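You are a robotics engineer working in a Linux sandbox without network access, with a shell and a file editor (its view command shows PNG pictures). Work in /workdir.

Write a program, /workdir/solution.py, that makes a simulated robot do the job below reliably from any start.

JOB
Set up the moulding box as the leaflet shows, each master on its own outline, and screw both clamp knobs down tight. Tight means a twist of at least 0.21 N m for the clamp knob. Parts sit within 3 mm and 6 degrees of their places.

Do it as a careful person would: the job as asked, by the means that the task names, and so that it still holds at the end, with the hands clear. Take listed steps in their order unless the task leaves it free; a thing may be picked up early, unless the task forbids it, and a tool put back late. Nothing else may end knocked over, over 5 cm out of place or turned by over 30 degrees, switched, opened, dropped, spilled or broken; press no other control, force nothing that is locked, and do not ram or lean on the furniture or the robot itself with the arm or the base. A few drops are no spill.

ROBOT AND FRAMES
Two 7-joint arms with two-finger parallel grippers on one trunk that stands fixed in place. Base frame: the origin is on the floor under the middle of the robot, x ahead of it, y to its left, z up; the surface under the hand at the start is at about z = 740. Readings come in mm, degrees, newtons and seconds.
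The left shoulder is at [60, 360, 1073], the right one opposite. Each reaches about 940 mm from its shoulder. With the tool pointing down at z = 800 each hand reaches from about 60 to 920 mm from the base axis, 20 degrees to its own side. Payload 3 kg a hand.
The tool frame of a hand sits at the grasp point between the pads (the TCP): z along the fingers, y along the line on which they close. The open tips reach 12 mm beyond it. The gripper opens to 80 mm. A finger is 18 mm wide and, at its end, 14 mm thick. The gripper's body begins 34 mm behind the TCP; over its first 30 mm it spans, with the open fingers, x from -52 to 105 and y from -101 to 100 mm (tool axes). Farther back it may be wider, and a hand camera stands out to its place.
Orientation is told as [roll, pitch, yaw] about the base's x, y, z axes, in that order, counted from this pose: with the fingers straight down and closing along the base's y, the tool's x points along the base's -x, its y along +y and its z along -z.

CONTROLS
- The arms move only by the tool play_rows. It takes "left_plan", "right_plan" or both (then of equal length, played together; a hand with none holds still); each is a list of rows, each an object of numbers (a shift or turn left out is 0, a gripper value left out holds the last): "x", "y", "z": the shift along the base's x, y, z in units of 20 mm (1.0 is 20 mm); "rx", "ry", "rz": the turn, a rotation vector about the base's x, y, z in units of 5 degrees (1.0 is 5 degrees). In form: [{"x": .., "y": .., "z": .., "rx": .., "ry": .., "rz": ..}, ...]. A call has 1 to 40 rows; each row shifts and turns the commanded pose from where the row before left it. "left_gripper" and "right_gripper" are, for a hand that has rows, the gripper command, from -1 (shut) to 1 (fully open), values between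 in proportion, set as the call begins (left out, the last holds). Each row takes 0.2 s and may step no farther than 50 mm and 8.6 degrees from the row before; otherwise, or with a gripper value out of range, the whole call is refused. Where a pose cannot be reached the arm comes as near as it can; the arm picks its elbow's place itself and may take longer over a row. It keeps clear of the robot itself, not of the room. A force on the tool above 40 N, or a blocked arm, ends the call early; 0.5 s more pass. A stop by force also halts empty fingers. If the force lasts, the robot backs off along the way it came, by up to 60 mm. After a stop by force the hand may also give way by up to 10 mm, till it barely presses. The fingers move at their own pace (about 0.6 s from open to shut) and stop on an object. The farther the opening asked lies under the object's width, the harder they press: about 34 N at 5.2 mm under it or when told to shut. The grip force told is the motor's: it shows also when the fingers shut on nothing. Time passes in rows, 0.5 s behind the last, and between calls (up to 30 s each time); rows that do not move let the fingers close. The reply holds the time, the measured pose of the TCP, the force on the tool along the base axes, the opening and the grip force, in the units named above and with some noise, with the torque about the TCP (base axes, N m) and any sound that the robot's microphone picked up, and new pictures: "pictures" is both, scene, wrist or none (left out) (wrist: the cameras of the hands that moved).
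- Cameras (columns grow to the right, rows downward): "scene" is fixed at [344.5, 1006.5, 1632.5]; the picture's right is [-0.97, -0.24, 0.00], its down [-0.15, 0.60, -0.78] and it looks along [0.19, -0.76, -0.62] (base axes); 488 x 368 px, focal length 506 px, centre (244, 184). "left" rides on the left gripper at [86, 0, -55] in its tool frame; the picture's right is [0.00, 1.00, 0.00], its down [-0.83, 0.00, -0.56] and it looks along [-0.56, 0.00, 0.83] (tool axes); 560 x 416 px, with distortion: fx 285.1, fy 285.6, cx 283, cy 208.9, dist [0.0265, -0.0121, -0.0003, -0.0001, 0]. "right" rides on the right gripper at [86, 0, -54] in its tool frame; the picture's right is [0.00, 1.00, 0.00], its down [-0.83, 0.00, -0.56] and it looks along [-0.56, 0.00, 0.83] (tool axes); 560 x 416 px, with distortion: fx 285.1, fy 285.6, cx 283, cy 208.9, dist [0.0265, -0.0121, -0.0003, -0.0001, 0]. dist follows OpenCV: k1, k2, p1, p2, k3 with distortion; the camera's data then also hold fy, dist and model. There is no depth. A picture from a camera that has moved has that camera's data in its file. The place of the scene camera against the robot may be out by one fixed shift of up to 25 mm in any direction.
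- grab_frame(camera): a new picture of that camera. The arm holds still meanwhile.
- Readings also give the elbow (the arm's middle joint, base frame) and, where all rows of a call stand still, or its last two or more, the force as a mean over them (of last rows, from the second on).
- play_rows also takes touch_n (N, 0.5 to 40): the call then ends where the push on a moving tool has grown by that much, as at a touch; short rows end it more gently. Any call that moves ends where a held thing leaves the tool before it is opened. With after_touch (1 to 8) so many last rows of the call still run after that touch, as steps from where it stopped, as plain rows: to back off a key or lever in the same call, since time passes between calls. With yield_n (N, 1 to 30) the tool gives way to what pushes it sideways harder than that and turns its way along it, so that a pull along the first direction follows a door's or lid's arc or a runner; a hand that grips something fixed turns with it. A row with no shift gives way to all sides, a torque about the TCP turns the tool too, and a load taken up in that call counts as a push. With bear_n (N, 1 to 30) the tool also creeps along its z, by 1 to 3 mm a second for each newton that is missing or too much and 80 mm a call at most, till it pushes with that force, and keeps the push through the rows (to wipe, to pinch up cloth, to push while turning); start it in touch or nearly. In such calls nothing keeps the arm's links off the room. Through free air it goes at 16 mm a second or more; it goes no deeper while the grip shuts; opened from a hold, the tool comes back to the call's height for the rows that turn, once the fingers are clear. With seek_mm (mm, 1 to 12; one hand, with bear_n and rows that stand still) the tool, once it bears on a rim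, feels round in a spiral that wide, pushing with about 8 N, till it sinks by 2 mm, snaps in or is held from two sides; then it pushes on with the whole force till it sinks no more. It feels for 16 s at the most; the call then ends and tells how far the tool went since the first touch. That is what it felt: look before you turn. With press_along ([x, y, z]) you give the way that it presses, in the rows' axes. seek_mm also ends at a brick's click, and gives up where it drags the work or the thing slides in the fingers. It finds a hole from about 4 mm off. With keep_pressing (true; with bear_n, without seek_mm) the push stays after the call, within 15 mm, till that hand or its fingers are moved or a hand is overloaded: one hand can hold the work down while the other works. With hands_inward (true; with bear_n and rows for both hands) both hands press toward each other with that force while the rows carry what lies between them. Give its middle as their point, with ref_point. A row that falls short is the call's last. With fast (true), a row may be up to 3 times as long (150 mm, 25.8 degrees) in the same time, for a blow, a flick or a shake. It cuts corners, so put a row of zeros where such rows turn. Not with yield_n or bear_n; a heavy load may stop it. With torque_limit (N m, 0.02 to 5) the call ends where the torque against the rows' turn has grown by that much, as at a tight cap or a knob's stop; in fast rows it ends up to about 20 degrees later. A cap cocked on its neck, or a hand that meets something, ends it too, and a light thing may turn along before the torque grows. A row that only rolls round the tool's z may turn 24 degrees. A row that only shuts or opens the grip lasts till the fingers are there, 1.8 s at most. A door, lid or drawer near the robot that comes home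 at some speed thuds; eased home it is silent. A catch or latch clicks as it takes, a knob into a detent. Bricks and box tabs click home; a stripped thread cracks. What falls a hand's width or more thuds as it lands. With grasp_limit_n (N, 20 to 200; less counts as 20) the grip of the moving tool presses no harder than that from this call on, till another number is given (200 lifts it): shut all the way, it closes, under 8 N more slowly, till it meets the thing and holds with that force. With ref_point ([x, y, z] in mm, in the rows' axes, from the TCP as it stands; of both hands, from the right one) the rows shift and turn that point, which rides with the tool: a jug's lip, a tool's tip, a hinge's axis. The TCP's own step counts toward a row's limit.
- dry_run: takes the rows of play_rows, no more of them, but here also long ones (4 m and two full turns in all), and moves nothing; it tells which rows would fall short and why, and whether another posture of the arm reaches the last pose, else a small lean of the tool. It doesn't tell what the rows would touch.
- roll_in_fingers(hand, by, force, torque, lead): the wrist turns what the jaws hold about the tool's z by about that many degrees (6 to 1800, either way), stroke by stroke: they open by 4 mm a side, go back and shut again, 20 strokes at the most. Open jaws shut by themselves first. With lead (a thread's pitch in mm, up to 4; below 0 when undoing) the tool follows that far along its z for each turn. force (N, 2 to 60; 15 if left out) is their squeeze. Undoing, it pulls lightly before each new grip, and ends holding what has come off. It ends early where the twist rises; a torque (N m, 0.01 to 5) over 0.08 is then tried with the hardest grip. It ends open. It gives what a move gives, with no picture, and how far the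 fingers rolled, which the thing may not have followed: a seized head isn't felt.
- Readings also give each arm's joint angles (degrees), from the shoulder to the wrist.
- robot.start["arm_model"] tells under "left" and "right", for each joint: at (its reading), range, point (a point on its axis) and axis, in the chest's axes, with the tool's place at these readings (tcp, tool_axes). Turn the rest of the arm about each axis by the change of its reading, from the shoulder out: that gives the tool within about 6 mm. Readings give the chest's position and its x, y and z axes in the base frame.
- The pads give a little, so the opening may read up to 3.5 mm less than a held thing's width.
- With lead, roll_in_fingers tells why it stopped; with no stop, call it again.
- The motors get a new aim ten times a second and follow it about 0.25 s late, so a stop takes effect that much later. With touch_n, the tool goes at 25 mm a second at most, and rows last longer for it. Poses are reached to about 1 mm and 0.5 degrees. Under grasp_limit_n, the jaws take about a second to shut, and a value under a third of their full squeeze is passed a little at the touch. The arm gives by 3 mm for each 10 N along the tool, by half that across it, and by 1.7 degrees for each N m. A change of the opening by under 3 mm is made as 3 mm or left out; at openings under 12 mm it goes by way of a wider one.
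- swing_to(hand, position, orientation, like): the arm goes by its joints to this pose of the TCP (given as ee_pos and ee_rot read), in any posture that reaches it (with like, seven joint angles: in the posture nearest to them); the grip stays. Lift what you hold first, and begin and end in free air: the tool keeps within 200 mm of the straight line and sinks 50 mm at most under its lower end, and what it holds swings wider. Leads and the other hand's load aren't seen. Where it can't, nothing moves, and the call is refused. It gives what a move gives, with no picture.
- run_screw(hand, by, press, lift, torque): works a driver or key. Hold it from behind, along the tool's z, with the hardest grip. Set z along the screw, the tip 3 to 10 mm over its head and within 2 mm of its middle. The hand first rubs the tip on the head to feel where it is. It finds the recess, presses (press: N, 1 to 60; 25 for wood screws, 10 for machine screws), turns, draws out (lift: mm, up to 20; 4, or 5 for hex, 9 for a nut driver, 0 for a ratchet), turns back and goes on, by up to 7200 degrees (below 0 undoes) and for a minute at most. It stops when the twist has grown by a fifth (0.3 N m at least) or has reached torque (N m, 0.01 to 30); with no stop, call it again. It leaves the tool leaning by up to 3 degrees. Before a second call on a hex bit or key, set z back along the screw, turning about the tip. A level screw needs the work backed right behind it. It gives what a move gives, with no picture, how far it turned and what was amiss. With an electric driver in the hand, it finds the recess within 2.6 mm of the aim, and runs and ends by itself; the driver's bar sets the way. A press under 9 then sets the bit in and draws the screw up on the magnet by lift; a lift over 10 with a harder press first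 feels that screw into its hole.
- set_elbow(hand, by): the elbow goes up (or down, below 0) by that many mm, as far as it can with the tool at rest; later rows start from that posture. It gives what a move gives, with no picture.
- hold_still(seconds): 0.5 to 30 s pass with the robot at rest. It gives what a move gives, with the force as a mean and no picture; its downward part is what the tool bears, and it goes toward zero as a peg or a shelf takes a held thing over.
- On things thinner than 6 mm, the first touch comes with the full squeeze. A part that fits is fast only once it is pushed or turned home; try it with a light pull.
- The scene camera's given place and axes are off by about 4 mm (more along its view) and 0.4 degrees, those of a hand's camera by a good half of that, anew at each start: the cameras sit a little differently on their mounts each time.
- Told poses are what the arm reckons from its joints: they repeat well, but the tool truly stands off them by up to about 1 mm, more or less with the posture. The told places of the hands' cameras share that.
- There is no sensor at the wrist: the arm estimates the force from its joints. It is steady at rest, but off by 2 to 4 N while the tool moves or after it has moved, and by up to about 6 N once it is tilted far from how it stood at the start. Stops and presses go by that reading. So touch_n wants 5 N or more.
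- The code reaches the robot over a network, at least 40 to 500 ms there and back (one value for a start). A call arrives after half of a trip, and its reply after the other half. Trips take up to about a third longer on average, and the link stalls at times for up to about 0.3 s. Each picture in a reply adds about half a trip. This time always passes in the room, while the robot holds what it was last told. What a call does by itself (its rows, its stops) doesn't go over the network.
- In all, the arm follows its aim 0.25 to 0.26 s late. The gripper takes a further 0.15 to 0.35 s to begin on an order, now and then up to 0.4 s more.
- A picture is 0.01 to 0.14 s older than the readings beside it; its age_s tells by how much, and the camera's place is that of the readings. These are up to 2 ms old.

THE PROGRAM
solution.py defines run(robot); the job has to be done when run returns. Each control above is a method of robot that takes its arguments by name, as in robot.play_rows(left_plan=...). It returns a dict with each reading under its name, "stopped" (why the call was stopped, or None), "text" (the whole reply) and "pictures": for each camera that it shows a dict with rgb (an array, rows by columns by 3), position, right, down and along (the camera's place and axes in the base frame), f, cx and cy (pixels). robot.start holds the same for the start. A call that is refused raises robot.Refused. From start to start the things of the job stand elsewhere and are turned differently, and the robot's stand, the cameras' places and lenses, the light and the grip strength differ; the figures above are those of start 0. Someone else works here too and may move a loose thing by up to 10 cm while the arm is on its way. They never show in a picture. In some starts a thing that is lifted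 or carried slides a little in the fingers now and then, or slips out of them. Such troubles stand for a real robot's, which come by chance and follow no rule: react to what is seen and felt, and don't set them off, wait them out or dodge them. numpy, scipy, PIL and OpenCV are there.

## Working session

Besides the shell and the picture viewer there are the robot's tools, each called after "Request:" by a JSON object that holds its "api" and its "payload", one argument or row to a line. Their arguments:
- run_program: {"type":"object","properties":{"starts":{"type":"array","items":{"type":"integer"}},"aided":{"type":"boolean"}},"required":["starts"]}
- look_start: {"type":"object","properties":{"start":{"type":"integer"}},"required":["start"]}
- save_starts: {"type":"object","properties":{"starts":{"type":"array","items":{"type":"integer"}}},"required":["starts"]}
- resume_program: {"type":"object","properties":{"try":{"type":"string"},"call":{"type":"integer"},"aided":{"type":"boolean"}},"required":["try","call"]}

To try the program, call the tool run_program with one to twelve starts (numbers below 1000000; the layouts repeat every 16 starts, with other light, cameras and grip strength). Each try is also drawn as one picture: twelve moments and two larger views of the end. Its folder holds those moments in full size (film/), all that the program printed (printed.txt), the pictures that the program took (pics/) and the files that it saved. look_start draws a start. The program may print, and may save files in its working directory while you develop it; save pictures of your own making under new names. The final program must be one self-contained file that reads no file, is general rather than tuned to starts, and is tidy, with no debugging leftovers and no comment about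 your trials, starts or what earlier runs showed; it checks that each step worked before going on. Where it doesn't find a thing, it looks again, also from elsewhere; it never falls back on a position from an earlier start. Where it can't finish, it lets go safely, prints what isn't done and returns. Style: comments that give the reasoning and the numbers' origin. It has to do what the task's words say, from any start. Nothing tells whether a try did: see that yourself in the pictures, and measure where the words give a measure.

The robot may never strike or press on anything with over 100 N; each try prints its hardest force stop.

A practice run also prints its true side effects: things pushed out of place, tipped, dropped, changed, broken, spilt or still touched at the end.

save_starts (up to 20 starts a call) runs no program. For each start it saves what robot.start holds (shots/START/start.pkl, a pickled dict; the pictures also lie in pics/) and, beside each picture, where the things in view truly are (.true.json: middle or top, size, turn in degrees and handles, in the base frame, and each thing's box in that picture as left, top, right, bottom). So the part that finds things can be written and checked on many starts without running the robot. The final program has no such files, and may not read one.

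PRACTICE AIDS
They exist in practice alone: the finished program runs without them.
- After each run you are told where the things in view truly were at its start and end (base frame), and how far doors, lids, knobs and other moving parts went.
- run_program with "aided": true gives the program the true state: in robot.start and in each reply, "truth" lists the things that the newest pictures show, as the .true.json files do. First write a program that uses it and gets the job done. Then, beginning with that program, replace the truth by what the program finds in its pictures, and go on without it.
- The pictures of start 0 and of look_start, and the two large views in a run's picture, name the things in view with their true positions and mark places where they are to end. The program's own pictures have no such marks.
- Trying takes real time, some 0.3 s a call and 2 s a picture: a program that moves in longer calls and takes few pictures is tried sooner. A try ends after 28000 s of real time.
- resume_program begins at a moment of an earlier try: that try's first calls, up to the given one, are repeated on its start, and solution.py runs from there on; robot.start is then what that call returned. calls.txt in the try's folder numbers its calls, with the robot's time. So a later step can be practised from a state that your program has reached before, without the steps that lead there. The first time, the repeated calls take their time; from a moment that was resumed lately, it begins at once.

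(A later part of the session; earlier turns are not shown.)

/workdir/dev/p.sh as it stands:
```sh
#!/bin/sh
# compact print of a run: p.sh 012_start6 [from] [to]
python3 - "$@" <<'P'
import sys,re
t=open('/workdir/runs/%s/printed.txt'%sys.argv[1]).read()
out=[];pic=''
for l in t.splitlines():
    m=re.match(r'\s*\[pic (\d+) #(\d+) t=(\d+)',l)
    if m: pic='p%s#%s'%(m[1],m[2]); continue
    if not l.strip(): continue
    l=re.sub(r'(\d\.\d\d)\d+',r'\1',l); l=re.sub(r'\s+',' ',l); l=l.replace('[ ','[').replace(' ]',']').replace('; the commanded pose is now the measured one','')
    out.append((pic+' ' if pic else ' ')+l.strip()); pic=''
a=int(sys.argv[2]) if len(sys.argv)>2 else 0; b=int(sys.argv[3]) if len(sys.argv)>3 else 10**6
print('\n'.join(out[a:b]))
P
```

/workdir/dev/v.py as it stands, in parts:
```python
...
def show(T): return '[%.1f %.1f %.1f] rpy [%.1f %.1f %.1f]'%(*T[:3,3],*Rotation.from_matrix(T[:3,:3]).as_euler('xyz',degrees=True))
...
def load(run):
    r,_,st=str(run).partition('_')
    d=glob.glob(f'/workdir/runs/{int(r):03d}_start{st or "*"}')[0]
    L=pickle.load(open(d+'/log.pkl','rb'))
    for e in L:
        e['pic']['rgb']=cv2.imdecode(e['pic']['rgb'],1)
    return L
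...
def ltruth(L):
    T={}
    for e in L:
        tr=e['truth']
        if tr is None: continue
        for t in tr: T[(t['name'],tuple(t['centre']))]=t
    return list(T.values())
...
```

```bash
cd /workdir && cat src/f_scene.py
```

```text
# ---------------------------------------------------------------- what is where

FOUND = 0.4  # right poses score 0.55 and more, wrong ones under 0.35
STILL_THERE = 0.55  # right poses are sharp by 0.7 and more, bare wood by under 0.45
PUSH = 110  # the task warns that someone may move a loose thing by 100 mm


class Seat(Thing):
    """A part's place in the board's frame. entry: from how high over it the part is guided."""

    def __init__(self, shape, pose, entry):
        super().__init__(shape, pose)
        self.entry, self.filled, self.checked = entry, False, False
        self.tight, self.turned = shape is not KNOB, 0.0


def leaflet_steps():
    """The seats, step by step in the leaflet's order."""
    ends = (np.eye(4), turn(z=180))
    return (
        [Seat(shape, shift(x, 0, BOARD_TOP), 5) for shape, x in zip(MASTERS, KEY_X.values())],
        [Seat(LONG_WALL, end @ shift(0, LONG_GROOVE_Y, GROOVE_FLOOR), 6) for end in ends],
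        [Seat(END_WALL, end @ shift(END_GROOVE_X, 0, GROOVE_FLOOR) @ turn(z=90), WALL_HEIGHT)
         for end in ends],
        [Seat(STRAP, end @ shift(STUD_X - STRAP_HOLE_X, 0, HEEL_TOP), STUD_TOP - HEEL_TOP)
         for end in ends],
        [Seat(KNOB, end @ shift(STUD_X, 0, KNOB_LOOSE), STUD_TOP - KNOB_LOOSE) for end in ends])


class Scene:
    """What is known of the table, and the ways of looking at it."""

    def __init__(self, robot):
        self.link = Link(robot)
        self.arms = [Arm(self.link, hand) for hand in ("left", "right")]
        self.steps = leaflet_steps()
        self.seats = list(itertools.chain(*self.steps))
        self.board = self.leaflet = None  # their poses
        self.table = None  # its outline
        self.surveyed = False
        self.board_seen = True  # whether the last picture of the board had it where it was
        self.loose = []  # the parts that lie about, where they were last seen
        self.lost = []  # things that are no longer there, where they were last known to be
        # Each new look over the table is taken from a little elsewhere.
        self.outlooks = itertools.cycle([(0, 0), (-40, 30), (25, -30)])

    def on_board(self, but=None):
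        things = [Thing(POSTS, np.eye(4))] + [seat for seat in self.seats if seat.filled]
        return [thing.carried(self.board) for thing in things if thing is not but]

    def kit(self, but=None):
        """The board and the parts that are known. Only these can hide one another."""
        things = [thing for thing in self.loose if thing is not but]
        if self.board is not None:
            things += [Thing(BOARD, self.board), *self.on_board(but)]
        return things

    def things(self, but=None):
        return self.kit(but) + ([] if self.leaflet is None else [Thing(LEAFLET, self.leaflet)])

    def clashes(self, thing):
        """Whether a good part of a thing would lie within a known one, which cannot be."""
        core = moved(thing.pose, 0.6 * thing.shape.skin + 0.4 * thing.shape.middle)
        for other in self.kit():
            points, (low, high) = moved(invert(other.pose), core), other.shape.bounds.T
            if other.shape is not POSTS and ((low < points) & (points < high)).all(1).mean() > 0.2:
                return True
        return False

    def missing(self):
        """The shapes of the parts whose whereabouts are not known."""
        shapes = [seat.shape for seat in self.seats if not seat.filled]
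        for thing in self.loose + [arm.load for arm in self.arms if arm.load]:
            shapes.remove(thing.shape)
        return shapes

    def travel(self, arm, goal):
        """Take a hand to a pose by a free way, with the other hand out of the way."""
        other = self.arms[arm is self.arms[0]]
        if goal is not arm.home and max(apart(other.pose, other.home)) > 10:
            self.travel(other, other.home)
        for _ in range(2):
            arm.raise_elbow()
            if arm.move(*Room(self.things()).route(arm, goal), step=30 if arm.load else 42):
                return
            if self.link.readings["stopped"]:
                break
        arm.shunned.append(goal)
        raise Trouble(f"the {arm.hand} hand did not get where it was sent")

    def overview(self):
        """Two pictures from each hand that cover the table, from over the leaflet's 265 mm."""
        views, (ahead, yaw) = [], next(self.outlooks)
        for arm in self.arms:
            arm.grip(80)
            for x in (660, 430):
                goal = tool_pose((x + ahead, 70 + 310 * arm.side, TABLE + 280), yaw)
                if self.leaflet is None:
                    arm.move(goal)
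                else:
                    self.travel(arm, goal)
                views.append(arm.view(self.things()))
        return views

    def views_round(self, spot, height, arm=None):
        """Pictures of a spot from three sides, from as near to this height as the hand gets."""
        arm = arm or min(self.arms, key=lambda arm: length(arm.shoulder - spot))
        room, bearing, views = Room(self.things()), arm.bearing(spot), []
        if not arm.load:
            arm.grip(80)
        for yaw in (bearing - 75, bearing, bearing + 75):
            # So far behind the spot, the camera has it in the middle of the picture.
            over = spot + moved(turn(z=yaw), (45 - 0.48 * height, 0, height))
            goals = (tool_pose(over + moved(turn(z=bearing), (-back, 0, up)), yaw)
                     for back in range(0, 300, 25) for up in (0, 35, 70))
            for goal in goals:
                if (arm.reaches(goal) and arm.posture(goal).slack > 15
                        and room.clearance(arm, goal, arm.opening, arm.load) > 20):
                    self.travel(arm, goal)
                    views.append(arm.view(self.things()))
                    break
        if not views:
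            raise Trouble("there is no place to look from")
        return views

    def fit_board(self, views, pose, spreads, reaches):
        """Fit the board together with the parts seen to be on it, which hide much of it."""
        filled = [seat for seat in self.seats if seat.filled]
        riders = [seat for seat in filled if seat.checked and seat.shape is not KNOB]
        among = [Thing(POSTS, pose), *self.loose]
        among += [seat.carried(pose) for seat in filled if seat not in riders]
        among += [arm.load.carried(view.tool) for arm in self.arms if arm.load for view in views]
        return fit(views, Thing(BOARD, pose), among, spreads, reaches=reaches, riders=riders)

    def find_board(self, views):
        clears = [view.clear_of([]) for view in views]
        poses = footprint_peaks(views, clears, BOARD, self.table, 4, 3)
        if self.board is not None:  # pushed aside, it still lies the same way round
            poses = [pose @ turn(z=180 * (apart(pose, self.board)[1] > 90))
                     for pose in [upright(self.board), *poses]]
        found = best_of(self.fit_board(views, pose, ON_A_FLAT, (10, 6, 4, 3, 2)) for pose in poses)
        print("  find board", found.pose[:3, 3].round(1), round(heading(found.pose), 1), np.round(found[1:], 2))  # DEBUG
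        if found.score < FOUND / 2:  # low, as the cameras may not be calibrated yet
            raise Trouble("the board is not to be seen")
        self.board = found.pose

    def calibrate(self, arm, far_views):
        """Find the camera's true place on the hand, from the board seen from several sides.

        Only from near do the outlines tell for sure which way round the board lies.
        """
        views = self.views_round(self.board[:3, 3], 175, arm) + far_views
        model, among, results = [Thing(BOARD, np.eye(4))], self.on_board(), []
        for board in (self.board, self.board @ turn(z=180)):
            def arrange(unknowns, view):
                return (shift(*unknowns[:2]) @ board @ turn(z=unknowns[2]),
                        view.camera @ nudge(unknowns[3:]))

            # The task puts the mount's error at 2 to 3 mm and 0.25 degrees.
            unknowns = align(views, model, among, arrange,
                             (9, 9, 9, 3, 3, 4, 0.3, 0.3, 0.3), (8, 5, 3, 2, 2))
            pose, fix = arrange(unknowns, views[0])[0], nudge(unknowns[3:])
            fixed = [view.seen_from(view.camera @ fix) for view in views]
            results.append((judge(fixed, model, pose, among), fix, fixed))
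            print("  calibrate", arm.hand, unknowns.round(2), np.round(results[-1][0][1:], 2))  # DEBUG
        found, arm.fix, views = max(results, key=lambda result: result[0].score)
        if found.score < FOUND:
            raise Trouble("the board is not to be seen from near")
        self.board = found.pose
        return views

    def look_round(self):
        """Find the table, the board, the leaflet and the parts that stand upright."""
        self.board = self.leaflet = None
        for arm in self.arms:
            arm.fix = np.eye(4)
        views = self.overview()
        self.table = find_table(views)
        self.find_board(views)
        self.leaflet = find_leaflet(views, Thing(BOARD, self.board))
        views = self.calibrate(self.arms[1], views[2:]) + self.calibrate(self.arms[0], views[:2])
        # What is found first no longer confuses the search for what stands behind it.
        for least in (0.75, FOUND):
            fits = [(shape, found) for shape in dict.fromkeys(self.missing())
                    for found in self.upright_fits(views, shape, self.table, 6)]
            for shape, found in sorted(fits, key=lambda entry: -entry[1].score):
                thing = Thing(shape, found.pose)
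                if found.score > least and shape in self.missing() and not self.clashes(thing):
                    self.loose.append(thing)
                    print("  found", least, shape.name, thing.middle.round(1), round(heading(thing.pose), 1), np.round(found[1:], 2))  # DEBUG
        self.surveyed = True
        if self.missing():  # the hands cannot keep clear of what is not known
            self.find_missing()

    def clears_for(self, views, shape, height):
        """Masks for a search: without the like-coloured things, and what may hide the part."""
        things = self.things()
        alike = [thing for thing in things if thing.shape.colour in (shape.colour, "paper")]
        return [view.clear_of(alike) * view.clear_of(things, height) for view in views]

    def upright_fits(self, views, shape, region, count):
        """Fits at the likeliest places for a part that stands upright on the table."""
        clears, among = self.clears_for(views, shape, TABLE + shape.middle[2]), self.kit()
        guesses = [Thing(shape, pose)
                   for pose in footprint_peaks(views, clears, shape, region, 2, count)]
        return [fit(best_views(views, guess, among), guess, among)
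                for guess in guesses if not self.clashes(guess)]

    def round_about(self, thing, reach):
        """The part of the table within so far of a thing."""
        x, y, reach = *thing.middle[:2], reach + thing.shape.radius
        return np.clip(rectangle(x - reach, x + reach, y - reach, y + reach),
                       self.table.min(0) - 20, self.table.max(0) + 20)

    def find_again(self, views, thing):
        """Where a close picture has a part that was known to be here."""
        standing = stands(thing)
        spreads = ON_A_FLAT if standing else (6, 6, 0.5, 1, 1, 6)
        found = best_of((fit(views, thing, self.kit(), spreads, reaches=reaches)
                         for reaches in ((4, 3, 2, 2), (10, 6, 4, 3, 2, 2))), "sharp")
        if standing and found.sharp < 0.9:  # a wall that was pushed lengthwise still fits fairly
            other = best_of(self.upright_fits(views, thing.shape, self.round_about(thing, PUSH), 2))
            if other.sharp > found.sharp + 0.06 and other.score > 0.6:
                return other
        return found

    def tumbled_fits(self, views, shape, spot):
        """Fits for a part that lies at this spot in whichever way, and flat on the table."""
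        among = self.kit()
        views = best_views(views, Thing(shape, shift(*spot - shape.middle)), among)
        found = any_pose(views, self.clears_for(views, shape, spot[2]), shape, spot, among)
        return [found, fit(views, Thing(shape, at_rest(shape, found.pose)), among)]

    def support(self, thing):
        """How far a part hangs over the table or the nearest thing that could bear it."""
        if from_edge(self.table, thing.middle) < -20:
            return np.inf
        return min(abs(thing.corners[:, 2].min() - TABLE), Room(self.things()).gap_to(thing))

    def search(self, views, shape, region):
        """Look closely at the likeliest spots in these pictures. Tells whether the part was there."""
        spots = []
        for height in (TABLE, TABLE + BOARD_TOP + 1, TABLE + HEEL_TOP + 1):
            for spot in colour_spots(views, self.clears_for(views, shape, height), shape, region, 2):
                if all(length(spot - other) > shape.radius for other in spots):
                    spots.append(spot)
        fits = self.upright_fits(views, shape, region, 3)
        for spot in spots:
            fits += self.tumbled_fits(views, shape, spot)
        guesses = []
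        for found in sorted(fits, key=lambda found: -found.score - found.sharp):
            guess = Thing(shape, found.pose)
            new = all(length(guess.middle - other.middle) > shape.radius / 2 for other in guesses)
            if new and found.score > FOUND / 3 and self.support(guess) < 15:
                guesses.append(guess)
                print("  guess", shape.name, guess.middle.round(), "tilt", round(tilt(guess.pose)), np.round(found[1:], 2))  # DEBUG
        return any(self.examine(guess, self.views_round(guess.middle, 80 + shape.radius))
                   for guess in guesses[:3])

    def examine(self, guess, views):
        """Find in close pictures how a part lies that is about there, and note it."""
        shape, among, room = guess.shape, self.kit(), Room(self.things())

        def worth(found):
            """Where it touches nothing else, a part can only lie flat on the table."""
            thing = Thing(shape, found.pose)
            flat = np.allclose(thing.pose, at_rest(shape, thing.pose), atol=0.05)
            likely = (0 if self.clashes(thing) else 1 if flat
                      else 0.92 if room.gap_to(thing) < 4 else 0.5)
            return found.score * right_side_up(views, thing) * likely

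        fits = self.upright_fits(views, shape, self.round_about(guess, shape.radius), 1)
        fits += self.tumbled_fits(views, shape, guess.middle)
        fits += [fit(views, guess, among, ANY_WAY),
                 fit(views, Thing(shape, at_rest(shape, guess.pose)), among)]
        fits += [fit(views, seat.carried(self.board), among, ANY_WAY) for seat in self.seats
                 if seat.shape is shape and not seat.filled
                 and length(seat.carried(self.board).middle - guess.middle) < shape.radius]
        for one in sorted(fits, key=worth)[-3:]:  # DEBUG
            print("    ", moved(one.pose, shape.middle).round(1), "tilt", round(tilt(one.pose)), np.round(one[1:], 2), round(worth(one), 2))  # DEBUG
        found = max(fits, key=worth)
        thing = Thing(shape, found.pose)
        if shape is STRAP and tilt(thing.pose) > 90:  # its two faces are alike
            thing.pose = thing.pose @ about(shape.middle, turn(x=180))
        print("  examined", shape.name, thing.middle.round(1), "tilt", round(tilt(thing.pose)), round(heading(thing.pose)), np.round(found[1:], 2), "support %.1f" % self.support(thing))  # DEBUG
        if (found.score < FOUND / 2 or found.sharp < STILL_THERE or self.support(thing) > 5
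                or self.clashes(thing)):
            return False
        for seat in self.seats:
            if seat.shape is shape and not seat.filled and self.is_home(seat, thing.pose):
                seat.filled = seat.checked = True
                return True
        self.loose.append(thing)
        return True

    def is_home(self, seat, pose):
        """Whether a part at this pose is in its seat, by the task's 3 mm and 6 degrees."""
        want = seat.carried(self.board)
        off = Thing(seat.shape, pose).middle - want.middle
        if seat.shape is KNOB:  # it may be turned any way, and be anywhere on the thread
            return length(off[:2]) < 3 and abs(off[2]) < 9 and tilt(pose) < 6
        if seat.shape in WALLS and abs(pose[2, 0]) * np.ptp(seat.shape.bounds[0]) > 2.5:
            return False  # one end is on the rim of its groove, which is 5 mm deep
        return length(off) < 3 and min(
            apart(pose, want.pose @ twin)[1] for twin in seat.shape.twins) < 6

    def find_lost(self):
        """Search for a lost part, first round where it was last."""
        thing = self.lost.pop()
        if thing.shape in self.missing():
            views = self.views_round(np.r_[thing.middle[:2], TABLE], 230)
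            if not self.search(views, thing.shape, self.round_about(thing, PUSH)):
                self.find_missing()

    def find_missing(self):
        """Search all over the table for each part that is missing."""
        views = self.overview() + self.views_round(self.board[:3, 3], 230)
        for shape in self.missing():
            self.search(views, shape, self.table)
```

```bash
cd /workdir && cat src/g_job.py src/z_main.py; cat dev/tail.py; cat dev/v.py
```

```text
# ---------------------------------------------------------------- the job

PITCH = 1.25  # of the studs' M8 thread
THREAD = 6 * 360  # the turn from where a knob rests on the thread to where it meets the strap
TWIST = 0.3  # N m: the 0.21 asked for, and a margin for the arm's estimate of it
PATIENCE = 24  # moves and mishaps that one part may take
AWKWARD = 20  # from this cost of a plan on, it may pay to set the part down and take it anew
# Spreads in the tool's axes for a part that has stayed put in the fingers, and one that has slid.
HELD_FIRM = (1.5, 1, 0.7, 0.5, 0.7, 2)
HELD_SLID = (3, 0.7, 5, 0.7, 6, 2)
BOARD_NUDGED = (3, 3, 0.5, 0.01, 0.01, 1)
Move = namedtuple("Move", "part seat plan")  # with no seat, the part is set down on the table


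class Job(Scene):
    """The handling of the parts."""

    def take(self, thing, plan):
        """Pick a part up. Tells whether it was done; if the part has shifted, it is not."""
        arm, grasp, shape = plan.arm, plan.grasp, thing.shape
        opening = grasp.width + WIDER_TO_TAKE
        self.travel(arm, shift(z=HOVER) @ thing.pose @ grasp.pose)
        arm.grip(opening)
        views = [arm.view(self.things())]
        self.loose.remove(thing)
        found = self.find_again(views, thing)
        print("take", shape.name, arm.hand, "cost", round(plan.cost, 1), "lean", round(180 - tilt(thing.pose @ grasp.pose)), (found.pose[:3, 3] - thing.pose[:3, 3]).round(1), turn_between(thing.pose, found.pose).round(1), np.round(found[1:], 2))  # DEBUG
        # A white wall in the shade takes on the table's colour, so sharp edges alone may do.
        there = found.sharp > STILL_THERE and found.sharp + found.score > 0.75
        if there:
            shifted = np.greater(apart(found.pose, thing.pose), (8, 8)).any()
            thing.pose = found.pose
            if shifted:
                self.loose.append(thing)
                return False
        at = thing.pose @ grasp.pose
        try:
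            if not there:
                raise Trouble(f"the {shape.name} is no longer where it was")
            arm.move(shift(z=35) @ at, step=12)
            if arm.feel(at) > 2.5:
                arm.shunned.append(at)
                raise Trouble(f"the fingers met something at the {shape.name}")
            arm.grip(0)
            print("  width", arm.opening, "for", round(grasp.width, 1), arm.reading("grasp_force"), (arm.pose[:3, 3] - at[:3, 3]).round(1))  # DEBUG
            if not -4 < arm.opening - grasp.width < 3:
                arm.shunned.append(at)
                arm.grip(max(opening, arm.opening + WIDER_TO_LEAVE))
                raise Trouble(f"the fingers did not close on the {shape.name} as they should")
        except Trouble:
            self.lost.append(thing)
            arm.rise(HOVER)
            raise
        # The pads have drawn the part to the middle between them.
        held = invert(arm.pose) @ thing.pose
        arm.load = Load(shape, shift(y=-(held @ grasp.pose)[1, 3]) @ held)
        arm.rise(30, step=10)
        return True

    def look_at_load(self, arm, view):
        """See how the part sits in the fingers now. Tells whether it has slid."""
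        def fit_from(slide, spreads, reaches):
            held = arm.load.carried(view.tool @ slide)
            return fit([view], held, self.kit(), spreads, view.tool, reaches)

        firm = best_of((fit_from(shift(x), HELD_FIRM, (8, 5, 3, 2, 2)) for x in (0, -1.5, 1.5)), "sharp")
        slid = best_of((fit_from(slide, HELD_SLID, (12, 8, 5, 3, 2, 2))
                        for slide in (np.eye(4), shift(z=5), turn(y=8), turn(y=-8))), "sharp")
        for name, one in (("firm", firm), ("slid", slid)):  # DEBUG
            change = invert(view.tool) @ one.pose  # DEBUG
            print("  ", name, (moved(change, arm.load.shape.middle) - arm.load.middle).round(1), turn_between(arm.load.pose, change).round(1), np.round(one[1:], 2), arm.opening)  # DEBUG
        if slid.sharp < firm.sharp + 0.12:
            return invert(view.tool) @ firm.pose, False
        # One picture tells the distance along the line of sight poorly,
        # but it is known that a part never slides into the hand.
        held, sight = invert(view.tool) @ slid.pose, -arm.mount[:3, 3]
        inward = max(0, -(held @ invert(arm.load.taken))[2, 3])
        return shift(*sight * inward / sight[2]) @ held, True

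    def look_at_board(self, view):
        """The board as this picture has it, which shares the picture's errors with the load."""
        # Its many parallel edges may be mistaken for each other, so a few starts are tried.
        found = best_of((self.fit_board([view], upright(self.board) @ shift(x), BOARD_NUDGED,
                                        (8, 5, 3, 2, 2)) for x in (0, -3, 3)), "sharp")
        print("   board", (found.pose[:3, 3] - self.board[:3, 3]).round(2), turn_between(self.board, found.pose).round(2), np.round(found[1:], 2))  # DEBUG
        if found.sharp < STILL_THERE:
            self.board_seen = False
            raise Trouble("the board is no longer where it was")
        self.board = found.pose

    def lower_into(self, arm, seat, place):
        """Bring the held part down into a place on the board. Tells whether it went in."""
        def aim(height):
            return shift(z=height) @ self.board @ place @ invert(held)

        # A first look from over the studs, a second from as low as they hide nothing.
        held, over_studs = arm.load.pose, STUD_TOP + 6 + sag(seat.shape) - place[2, 3]
        for height in (max(over_studs, seat.entry + 30), max(seat.entry + 12, 42)):
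            self.travel(arm, aim(height))
            view = arm.view(self.things())
            held, has_slid = self.look_at_load(arm, view)
            if has_slid:
                arm.load.pose = held
            self.look_at_board(view)
            if has_slid and not (arm.reaches(aim(0)) and Room(self.things()).clearance(
                    arm, aim(1), arm.opening + WIDER_TO_LEAVE) > 0):
                raise Trouble(f"the {seat.shape.name} sits askew in the fingers")
        arm.move(aim(seat.entry + 12), step=12)
        arm.move(aim(seat.entry + 4), step=3)
        # What misses its key, groove or stud stays 4 mm high or more, and a wall with one end
        # on the rim half of that. The arm tells heights to 0.4 mm unless the part has slid;
        # the pictures tell them in any case, but only to 1.5 mm.
        down = (upright(self.board) @ place @ invert(arm.load.taken))[2, 3]
        low_enough = max(down + 1.5, aim(2)[2, 3])
        arm.feel(aim(min(0, down - aim(0)[2, 3]) - 5))
        print("   stopped", (arm.pose[:3, 3] - aim(0)[:3, 3]).round(2), "high %.1f" % (arm.pose[2, 3] - down))  # DEBUG
        is_wall, along = seat.shape in WALLS, (self.board @ place)[:3, 0]
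        for slide in (0, 3.5, -7, 0) if is_wall else (0, 0):
            if arm.pose[2, 3] > (down + 0.9 if is_wall else low_enough):
                arm.rub(slide * along)
                print("   RUB", slide, (arm.pose[:3, 3] - aim(0)[:3, 3]).round(2), "high %.1f" % (arm.pose[2, 3] - down), self.link.readings["stopped"])  # DEBUG
        return arm.pose[2, 3] < low_enough

    def put_in(self, arm, seat, goal):
        """Seat the held part, let go of it and see that it is in."""
        place = invert(self.board) @ goal
        if not any(self.lower_into(arm, seat, place) for _ in range(2)):
            raise Trouble(f"the {seat.shape.name} does not go in")
        arm.load, seat.filled, seat.pose = None, True, place
        arm.grip(arm.opening + WIDER_TO_LEAVE + 1)
        arm.rise(HOVER)
        view = arm.view(self.things())
        self.look_at_board(view)
        seat.checked = self.sits([view], seat)

    def sits(self, views, seat):
        """Whether these pictures show a seat's part in it."""
        want = seat.carried(self.board)
        yaws = (0, 20, 40) if seat.shape is KNOB else (0,)
        found = best_of((fit(views, Thing(seat.shape, want.pose @ turn(z=yaw)), self.kit(but=seat),
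                             (2, 2, 1.5, 1.5, 1.5, 10 if seat.shape is KNOB else 3))
                         for yaw in yaws), "sharp")
        print("   placed", seat.shape.name, (moved(found.pose, seat.shape.middle) - want.middle).round(2), (want.pose[:3, :3].T @ turn_between(want.pose, found.pose)).round(1), np.round(found[1:], 2))  # DEBUG
        return found.sharp > STILL_THERE - 0.1 and self.is_home(seat, found.pose)

    def inspect(self, seats, arm=None):
        """Look at the board from three sides, and see that these seats' parts are in place."""
        alone = len(seats) == 1 and self.board_seen
        spot = seats[0].carried(self.board).middle if alone else self.board[:3, 3]
        views = self.views_round(spot, 70 + seats[0].shape.radius if alone else 210, arm)
        found = self.fit_board(views, upright(self.board), ON_A_FLAT, (10, 6, 4, 3, 2))
        self.board_seen = found.sharp > STILL_THERE
        if self.board_seen:
            self.board = found.pose
        elif alone:
            raise Trouble("the board is no longer where it was")
        else:
            self.find_board(views)
            self.board_seen = True
        # What is out of place may hide the parts under it, so those are judged another time.
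        for seat in reversed(seats):
            seat.checked = self.sits(views, seat)
            if not seat.checked:
                seat.filled = False
                self.lost.append(seat.carried(self.board))
                raise Trouble(f"the {seat.shape.name} is not in its place")

    def let_go(self, arm):
        """Lower the held part till it touches, and open the fingers."""
        arm.feel(shift(z=TABLE - 15 - lowest(arm.pose, arm.opening, arm.load)) @ arm.pose)
        thing, arm.load = arm.load.carried(arm.pose), None
        print("  set down", thing.shape.name, thing.middle.round(1), "low %.1f" % (thing.corners[:, 2].min() - TABLE), "tilt", round(tilt(thing.pose)))  # DEBUG
        self.loose.append(thing)
        arm.grip(arm.opening + WIDER_TO_TAKE)
        arm.rise(max(HOVER, thing.corners[:, 2].max() + 25 - lowest(arm.pose, arm.opening)))
        return thing

    def set_down(self, arm, goal):
        """Stand the held part on the table at this pose."""
        shape = arm.load.shape
        self.travel(arm, shift(z=40) @ goal @ invert(arm.load.pose))
        arm.load.pose = self.look_at_load(arm, arm.view(self.things()))[0]
        at = goal @ invert(arm.load.pose)
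        arm.move(shift(z=max(20, TABLE + 20 - lowest(at, arm.opening))) @ at, step=8)
        thing = self.let_go(arm)
        if tilt(thing.pose) < 4:
            thing.pose = upright(thing.pose)
            return
        views = self.views_round(thing.middle, 80 + shape.radius)
        self.loose.remove(thing)
        if not self.examine(thing, views):
            self.lost.append(thing)
            raise Trouble(f"the {shape.name} did not stay where it was set down")

    def put_aside(self, arm):
        """Set down, as it is and anywhere, a part that could not be seated."""
        room, grasp = Room(self.things()), Grasp(invert(arm.load.pose), arm.opening, 0)
        now = arm.load.carried(arm.pose)
        for up in [UP] * bool(tilt(now.pose) < 30) + [now.pose[2, :3]]:
            plan = resting_plan(room, self.table, arm, now, grasp, up, now.middle)
            if plan:
                return self.set_down(arm, plan.goal)
        raise Trouble(f"there is no place for the {now.shape.name}")

    def tighten(self, seat):
        """Screw down a knob that sits on its stud."""
        ways = ways_to_seat(Room(self.things(but=seat)), self.arms, KNOB, self.board @ seat.pose,
                            WIDER_TO_TAKE)
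        if not ways:
            raise NotFound("no hand can turn the clamp knob")
        _, arm, grasp, goal = ways[0]
        seat.pose = invert(self.board) @ goal
        self.travel(arm, shift(z=HOVER) @ goal @ grasp.pose)
        arm.grip(grasp.width + WIDER_TO_TAKE)
        self.look_at_board(arm.view(self.things()))
        at = self.board @ seat.pose @ grasp.pose
        arm.move(shift(z=30) @ at, step=12)
        if arm.feel(at) > 2.5:
            arm.rise(HOVER)
            raise Trouble("the fingers met something at the clamp knob")
        # Two turns to spare; with more, the fingers would follow the thread down into the strap.
        turned, stop = 0.0, ""
        while turned < THREAD + 720 - 6 and not stop:
            reply = self.link.call("roll_in_fingers", hand=arm.hand, force=20, torque=TWIST,
                                   by=min(1800, THREAD + 720 - turned), lead=PITCH)
            turned, stop = turned + max(abs(reply["fingers rolled"]), 6), reply["stopped"] or ""
            print("   rolled", reply["fingers rolled"], (arm.pose[:3, 3] - at[:3, 3]).round(2), reply["stopped"])  # DEBUG
        seat.turned += turned
        seat.pose[2, 3] = max(KNOB_TIGHT, KNOB_LOOSE - seat.turned * PITCH / 360)
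        arm.rise(HOVER)
        if "torque asked" not in stop or seat.turned < THREAD / 2:
            raise Trouble("the clamp knob did not come tight")
        seat.pose[2, 3], seat.tight = KNOB_TIGHT, True

    def best_move(self, parts, due):
        """The best thing to do with one of these parts, while these seats are due. Or None."""
        rooms = {part: Room(self.things(but=part)) for part in parts}
        ways = {(part, seat): ways_to_seat(room, self.arms, seat.shape, self.board @ seat.pose)
                for part, room in rooms.items()
                for seat in self.seats if seat.shape is part.shape and not seat.filled}
        moves = [Move(part, seat, seating_plan(rooms[part], part, ways[part, seat]))
                 for part, seat in ways if seat in due]

        def cost_with_twin(move):
            twin = [cost_of(plan) for part, seat, plan in moves if part.shape is move.part.shape
                    and part is not move.part and seat is not move.seat]
            return cost_of(move.plan) + 0.9 * min([*twin, 2 * AWKWARD])

        best = min(moves, key=cost_with_twin, default=Move(None, None, None))
        for part in parts if cost_of(best.plan) > AWKWARD else ():
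            onward = sorted((way for pair in ways if pair[0] is part for way in ways[pair]), key=cost_of)
            detour = turning_plan(rooms[part], self.arms, part, self.table, onward)
            print("  detour", part.shape.name, round(cost_of(detour), 1), "direct", round(cost_of(best.plan), 1))  # DEBUG
            if cost_of(detour) < cost_of(best.plan):
                return Move(part, None, detour)
        return best if best.plan else None

    def fill_one(self, due):
        """Fill one of these seats, or else come nearer to that."""
        def at_hand():
            return [part for part in self.loose if any(part.shape is seat.shape for seat in due)]

        if not at_hand():
            self.find_missing()
            if not at_hand():
                raise NotFound(f"the {due[0].shape.name} is not to be found")
            return
        # What has fallen on the board is in the way of the others, whether it is due or not.
        plate = Room([Thing(BOARD, self.board)])
        fallen = [part for part in self.loose if not stands(part) and plate.gap_to(part) < 4]
        move = self.best_move(fallen, due) or self.best_move(at_hand(), due)
        if not move:
            part = at_hand()[0]
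            self.loose.remove(part)
            self.lost.append(part)  # perhaps it lies otherwise than it seemed to
            raise NotFound(f"no hand can get at the {part.shape.name}")
        if self.take(move.part, move.plan):
            if move.seat:
                self.put_in(move.plan.arm, move.seat, move.plan.goal)
            else:
                self.set_down(move.plan.arm, move.plan.goal)

    def undone(self):
        return [seat for seat in self.seats if not (seat.filled and seat.tight)]

    def advance(self):
        """Do the next thing that is to be done. Tells whether all is done and seen to be."""
        holder = next((arm for arm in self.arms if arm.load), None)
        step = next((step for step in self.steps if set(step) & set(self.undone())), [])
        filled = [seat for seat in self.seats if seat.filled]
        unchecked = [seat for seat in filled if not seat.checked]
        unscrewed = [seat for seat in step if seat.filled and not seat.tight]
        if not self.surveyed:
            self.look_round()
        elif not self.board_seen:
            self.inspect([] if holder else filled, holder)
        elif holder:
            self.put_aside(holder)
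        elif self.lost:
            self.find_lost()
        elif unchecked:
            self.inspect(unchecked)
        elif unscrewed:
            self.tighten(unscrewed[0])
        elif step:
            self.fill_one([seat for seat in step if not seat.filled])
        else:
            self.inspect(self.seats)
            return True
        return False

    def clear_away(self):
        """Set down what a hand still holds, at worst where it is, and take both hands clear."""
        for arm in self.arms:
            for set_down in (self.put_aside, self.let_go):
                try:
                    if arm.load:
                        set_down(arm)
                    self.travel(arm, arm.home)
                    break
                except Trouble as trouble:
                    print(f"Trouble: {trouble}.")

    def do(self):
        fewest, patience, done = len(self.seats), PATIENCE, False
        while not done and patience > 0:
            patience -= 1
            try:
                done = self.advance()
            except Trouble as trouble:
                print(f"Trouble: {trouble}.")
                for seat in self.seats:  # a mishap may have knocked what was in place
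                    seat.checked = False
                if isinstance(trouble, Dropped):
                    self.lost.append(trouble.thing)
                if isinstance(trouble, NotFound):
                    patience -= PATIENCE // 4
            if len(self.undone()) < fewest:
                fewest, patience = len(self.undone()), PATIENCE
        self.clear_away()
        for seat in self.undone():
            print(f"Not done: one {seat.shape.name} is not {'tight' if seat.filled else 'in place'}.")
def run(robot):
    Job(robot).do()
def run(robot):
    import pickle, time, traceback
    np.set_printoptions(suppress=True, linewidth=200, legacy="1.25")
    log = []
    plain = Arm.view
    def view(self, things):
        v = plain(self, things)
        picture = self.link.readings["pictures"][self.hand]
        import sys
        entry = dict(picture); entry["rgb"] = cv2.imencode(".png", picture["rgb"])[1]
        log.append(dict(pic=entry, hand=self.hand, camera=v.camera, tool=v.tool, opening=self.opening, fix=self.fix, by=sys._getframe(1).f_code.co_name,
                        load=self.load and (self.load.shape.name, self.load.pose.copy()), board=job.board, leaflet=job.leaflet, t=self.link.readings["t"],
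                        placed=[(t.shape.name, t.pose) for t in job.seats if t.filled], loose=[(t.shape.name, t.pose) for t in job.loose], truth=self.link.readings.get("truth")))
        print("      [pic %d #%d t=%.0f]" % (len(log) - 1, count[0], self.link.readings["t"]))
        return v
    Arm.view = view
    calls = open("replies.txt", "w")
    plain_call = Link.call
    count = [0]
    def call(self, control, **arguments):
        count[0] += 1
        brief = {k: (len(v) if k.endswith("_plan") else v) for k, v in arguments.items()}
        calls.write(f"#{count[0]} {control} {brief}\n"); calls.flush()
        reply = plain_call(self, control, **arguments)
        if control != "grab_frame":
            h = arguments.get("hand") or ("left" if "left_plan" in arguments else "right")
            o = "right" if h == "left" else "left"
            calls.write("    " + " | ".join(l for l in reply["text"].splitlines() if not l.startswith((o + "_", "chest", "truth")) and "elbow" not in l)[:900] + "\n"); calls.flush()
        return reply
    Link.call = call
    job = Job(robot)
    t0 = time.time()
    try:
        job.do()
    finally:
        pickle.dump(log, open("log.pkl", "wb"))
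        print("\n" * 3 + " " * 1500 + "real %.0f cpu %.0f" % (time.time() - t0, time.process_time()))
import sys,pickle,json,time; sys.path.insert(0,'/workdir'); sys.path.insert(0,'/workdir/dev')
from solution import *
from sheet import sheet
def told(p):
    u,_,v=np.linalg.svd(np.array([p['right'],p['down'],p['along']]).T); T=np.eye(4); T[:3,:3]=u@v; T[:3,3]=p['position']; return T
DOWN_=np.diag([-1.,1,-1,1])
def mkview(p,ee=None,w=80,fix=np.eye(4)):
    if ee is None: ee=p['ee']
    T=np.eye(4); T[:3,3]=ee[0]; T[:3,:3]=ee[1]
    return View(p,told(p)@fix,T,w,[])
def startviews(s):
    d=pickle.load(open(f'/workdir/shots/{s}/start.pkl','rb'))
    return [mkview(d['pictures'][h],(d[h+'_ee_pos'],(turn(*d[h+'_ee_rot'])@DOWN_)[:3,:3])) for h in('left','right')]
def truth(s):
    T={}
    for c in ['scene','left','right']:
        for t in json.load(open(f'/workdir/shots/{s}/pics/000_{c}.true.json'))['things']: T[(t['name'],tuple(t['centre']))]=t
    return list(T.values())
BY={s.name:s for s in (*MASTERS,LONG_WALL,END_WALL,STRAP,KNOB)}; BY['moulding board']=BOARD
def true_pose(t):
    s=BY[t['name']]; return shift(*t['centre'][:2],t['foot_top_z'][0])@turn(z=t['yaw'])@shift(*-s.middle[:2])
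def draw(view,items,scale=1,crop=None,clear=None):
    im=cv2.resize(view.image.astype(np.uint8)[:,:,::-1],None,fx=scale,fy=scale,interpolation=cv2.INTER_CUBIC)
    if clear is not None: im[cv2.resize(clear,None,fx=scale,fy=scale)<.5]//=2
    for shape,pose in items:
        pts=contour(view,shape,pose)[0]
        pts=np.vstack([pts]+[m[0] for m in shape.marks])
        for u in (view.pixels(moved(pose,pts))+.5)*scale:
            if 0<=u[0]<im.shape[1] and 0<=u[1]<im.shape[0]: im[int(u[1]),int(u[0])]=(0,255,0)
    if crop is not None:
        c=((view.pixels(crop[0])+.5)*scale).astype(int); w=int(crop[1]*scale); im=cv2.copyMakeBorder(im,w,w,w,w,0); c=np.clip(c,0,[im.shape[1]-2*w,im.shape[0]-2*w]); im=im[c[1]:c[1]+2*w,c[0]:c[0]+2*w]
    return im
def show(T): return '[%.1f %.1f %.1f] rpy [%.1f %.1f %.1f]'%(*T[:3,3],*Rotation.from_matrix(T[:3,:3]).as_euler('xyz',degrees=True))
import glob
def load(run):
    r,_,st=str(run).partition('_')
    d=glob.glob(f'/workdir/runs/{int(r):03d}_start{st or "*"}')[0]
    L=pickle.load(open(d+'/log.pkl','rb'))
    for e in L:
        e['pic']['rgb']=cv2.imdecode(e['pic']['rgb'],1)
    return L
def lview(e,fix=None):
    cam=e['camera'] if fix is None else e['camera']@invert(e['fix'])@fix
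    return View(e['pic'],cam,e['tool'],e['opening'])
def ltruth(L):
    T={}
    for e in L:
        tr=e['truth']
        if tr is None: continue
        for t in tr: T[(t['name'],tuple(t['centre']))]=t
    return list(T.values())
class FakeRobot:
    def __init__(s,n): s.start=pickle.load(open(f'/workdir/shots/{n}/start.pkl','rb'))
    class Refused(Exception): pass
def ljob(e,n):
    j=Job(FakeRobot(n)); j.board=e['board']; j.leaflet=e['leaflet']
    j.loose=[Thing(BY[a],p) for a,p in e['loose']]
    for a,p in e['placed']:
        st=min((st for st in j.seats if st.shape is BY[a]),key=lambda st:length(st.pose[:3,3]-p[:3,3])); st.filled=True; st.pose=p
    return j
def lthings(e,load_=True):
    th=[Thing(BY[a],p) for a,p in e['loose']]
    if e['board'] is not None: th+=[Thing(BOARD,e['board']),Thing(POSTS,e['board'])]+[Thing(BY[a],e['board']@p) for a,p in e['placed']]
    if load_ and e['load']: th+=[Thing(BY[e['load'][0]],e['tool']@e['load'][1])]
    return th
def lview(e,fix=None):
    cam=e['camera'] if fix is None else e['camera']@invert(e['fix'])@fix
    return View(e['pic'],cam,e['tool'],e['opening'],lthings(e)+([Thing(LEAFLET,e['leaflet'])] if e['leaflet'] is not None else []))
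```

```bash
cd /workdir && dev/p.sh 015_start233 0 30; cd dev; cat t12.py; cat t35.py; cat t43.py; export OMP_NUM_THREADS=1; python3 -c "
from v import *
L=load('15_233')
print(len(L)); print(show(L[6]['leaflet']))
for t in ltruth(L[:10]): print(t['name'],t['centre'],t['yaw'])
"
```

```text
p3#10 find board [671.3 199.8 740.] 86.0 [0.78 0.61 4469.96]
p6#19 calibrate right [-1.46 -0.71 -0.2 0.1 -0.64 -1.56 -0.13 -0.14 -0.35] [0.85 0.68 9190.28]
 calibrate right [-1.54 -0.83 -0.29 0.66 -0.25 -1.58 -0.06 -0.26 -0.3] [0.74 0.57 9266.66]
p9#29 calibrate left [1.61 0.28 0.17 -0.48 0.68 0.12 0.1 0.01 -0.04] [0.89 0.7 12175.49]
 calibrate left [1.52 0.29 0.19 -0.3 0.99 0.03 0.14 -0.01 -0.08] [0.78 0.58 12133.17]
 found 0.75 clamp strap [525.3 371.9 745.] -164.9 [0.96 0.96 523.4]
 found 0.75 end wall [609.6 521.7 762.] 77.5 [0.97 0.95 800.89]
 found 0.75 clamp knob [655.4 -95. 748.5] 38.8 [0.93 0.93 306.53]
 found 0.75 long wall [676.8 493.4 762.] 97.7 [0.96 0.91 554.04]
 found 0.75 clamp strap [513. 599.4 745.] -143.8 [0.88 0.88 205.76]
 found 0.75 clamp knob [531.5 -216.7 748.5] 39.4 [0.84 0.84 145.22]
 found 0.75 butterfly master [841.2 -38.2 749.3] 91.8 [0.82 0.82 320.74]
 found 0.75 frog master [545.7 -41.7 748.8] -154.2 [0.79 0.78 384.91]
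 found 0.4 end wall [546.5 501.3 762.] 65.1 [0.9 0.72 348.16]
 found 0.4 heart master [796.5 151. 749.3] -101.6 [0.73 0.71 745.23]
p16#52 guess long wall [986. -81. 741.] tilt 87 [0.69 0.67 648.43]
 guess long wall [914. -103. 762.] tilt 0 [0.33 0.22 269.79]
 guess long wall [685. 158. 787.] tilt 82 [0.28 0.18 1627.11]
p19#61 [991.4 -82.9 745.] tilt 90 [0.38 0.33 2091.08] 0.33
 [989.6 -86.2 750.2] tilt 90 [0.43 0.37 2096.23] 0.34
 [991.4 -83. 745.] tilt 90 [0.4 0.35 2072.83] 0.35
 examined long wall [991.4 -83. 745.] tilt 90 -4 [0.4 0.35 2072.83] support 0.0
p22#69 [963.8 -88.9 845.] tilt 90 [0.17 0.11 1643.87] 0.11
 [966.1 -90.2 848.7] tilt 80 [0.34 0.23 1501.14] 0.21
 [817.9 -294.3 762.] tilt 0 [0.4 0.39 1323.7] 0.39
 examined long wall [817.9 -294.3 762.] tilt 0 0 [0.4 0.39 1323.7] support inf
p25#78 [714.8 196.5 763.5] tilt 13 [0.43 0.3 1276.59] 0.0
 [632.5 203.2 780.1] tilt 5 [0.43 0.04 1460.53] 0.03
 [686.1 154.6 788.8] tilt 85 [0.23 0.11 1906.36] 0.1
 examined long wall [686.1 154.6 788.8] tilt 85 -72 [0.23 0.11 1906.36] support 0.0
# overlay sheet: t12.py all|load|none RUN:idx,idx RUN:idx ...
from v import *
import sys
ims=[]
for a in sys.argv[2:]:
  run,ids=a.split(':'); L=load(run)
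  for i in map(int,ids.split(',')):
    e=L[i]; v=lview(e)
    items=[(BY[e['load'][0]],e['tool']@e['load'][1])] if e['load'] and sys.argv[1]!='none' else []
    if sys.argv[1]=='all' and e['board'] is not None: items+=[(BY[a],p) for a,p in e['loose']]+[(BOARD,e['board']),(POSTS,e['board'])]+[(BY[a],e['board']@p) for a,p in e['placed']]
    im=draw(v,items); cv2.putText(im,run+':'+str(i),(5,20),0,.7,(255,0,255),2); ims.append(im)
sheet(ims,3,'/tmp/a.png')
# leaflet on the overview pictures of logs against the truth
from v import *
import os
for d in sorted(glob.glob('/workdir/runs/01[1-9]_*')):
    if not os.path.exists(d+'/log.pkl'): continue
    r=os.path.basename(d); r=r[:3]+'_'+r.split('start')[1]
    L=load(r); T=ltruth(L[:10]); lf=[t for t in T if t['name']=='leaflet' and abs(t['centre'][1])<500]
    b=[e['board'] for e in L if e['board'] is not None]
    if not b or not lf or L[0]['by']!='overview': continue
    p=find_leaflet([lview(e) for e in L[:4]],Thing(BOARD,b[0])); t=lf[0]
    want=shift(*t['centre'][:2],740)@turn(z=t['yaw'])@shift(0,-96.5)
    print(r,show(p),'error',(invert(want)@p)[:2,3].round(),round(wrap(heading(p)-t['yaw']),1))
# survey on logs, against the truth
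from v import *
import io,contextlib
np.set_printoptions(suppress=True,linewidth=200,legacy="1.25",precision=2)
for run in sys.argv[1:]:
    L=load(run); n=int(run.split('_')[1]); j=Job(FakeRobot(n%16)); it=iter(L); j.find_missing=lambda:None
    def nv():
        e=dict(next(it)); e['loose']=[]; return lview(e,np.eye(4))
    j.overview=lambda:[nv() for _ in range(4)]; j.views_round=lambda *a:[nv() for _ in range(3)]
    out=io.StringIO()
    with contextlib.redirect_stdout(out): j.look_round()
    T=[t for t in (ltruth(L[:10]) or truth(n%16)) if t['name'] in BY and t['name']!='moulding board']
    bad=[]
    for th in j.loose:
        c=[t for t in T if t['name']==th.shape.name]
        if not c: continue
        t=min(c,key=lambda t:length(th.middle[:2]-t['centre'][:2])); d=length(th.middle[:2]-t['centre'][:2]); a=abs(wrap(heading(th.pose)-t['yaw'],th.shape.symmetry))
        if d>4 or (a>5 and th.shape is not KNOB): bad.append((th.shape.name,th.middle.round(),t['centre'],round(d),round(a)))
    print(run,'missing',[m.name for m in j.missing()],bad,flush=True)
87
[903.5 111.5 740.0] rpy [-0.0 0.0 -94.2]
moulding board [671.0, 199.0, 782.0] 86.0
frog master [547.0, -42.0, 749.0] -155.0
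heart master [796.0, 150.0, 749.0] -99.0
butterfly master [842.0, -38.0, 749.0] 92.0
long wall [677.0, 493.0, 762.0] -82.0
end wall [546.0, 501.0, 762.0] -115.0
clamp strap [513.0, 599.0, 745.0] -144.0
long wall [796.0, 415.0, 762.0] -89.0
end wall [610.0, 522.0, 762.0] -103.0
clamp strap [525.0, 372.0, 745.0] -165.0
clamp knob [533.0, -217.0, 748.0] 100.0
clamp knob [656.0, -95.0, 748.0] -81.0
leaflet [994.0, 104.0, 873.0] -94.0
case lid [698.0, -510.0, 770.0] -90.0
chubby brush [556.0, -540.0, 746.0] -92.0
chubby brush [508.0, -540.0, 746.0] -87.0
```

```bash
cd /workdir/dev; export OMP_NUM_THREADS=1; python3 t12.py all 15_233:0,1,7,8,9,10
```

```text
(no output)
```

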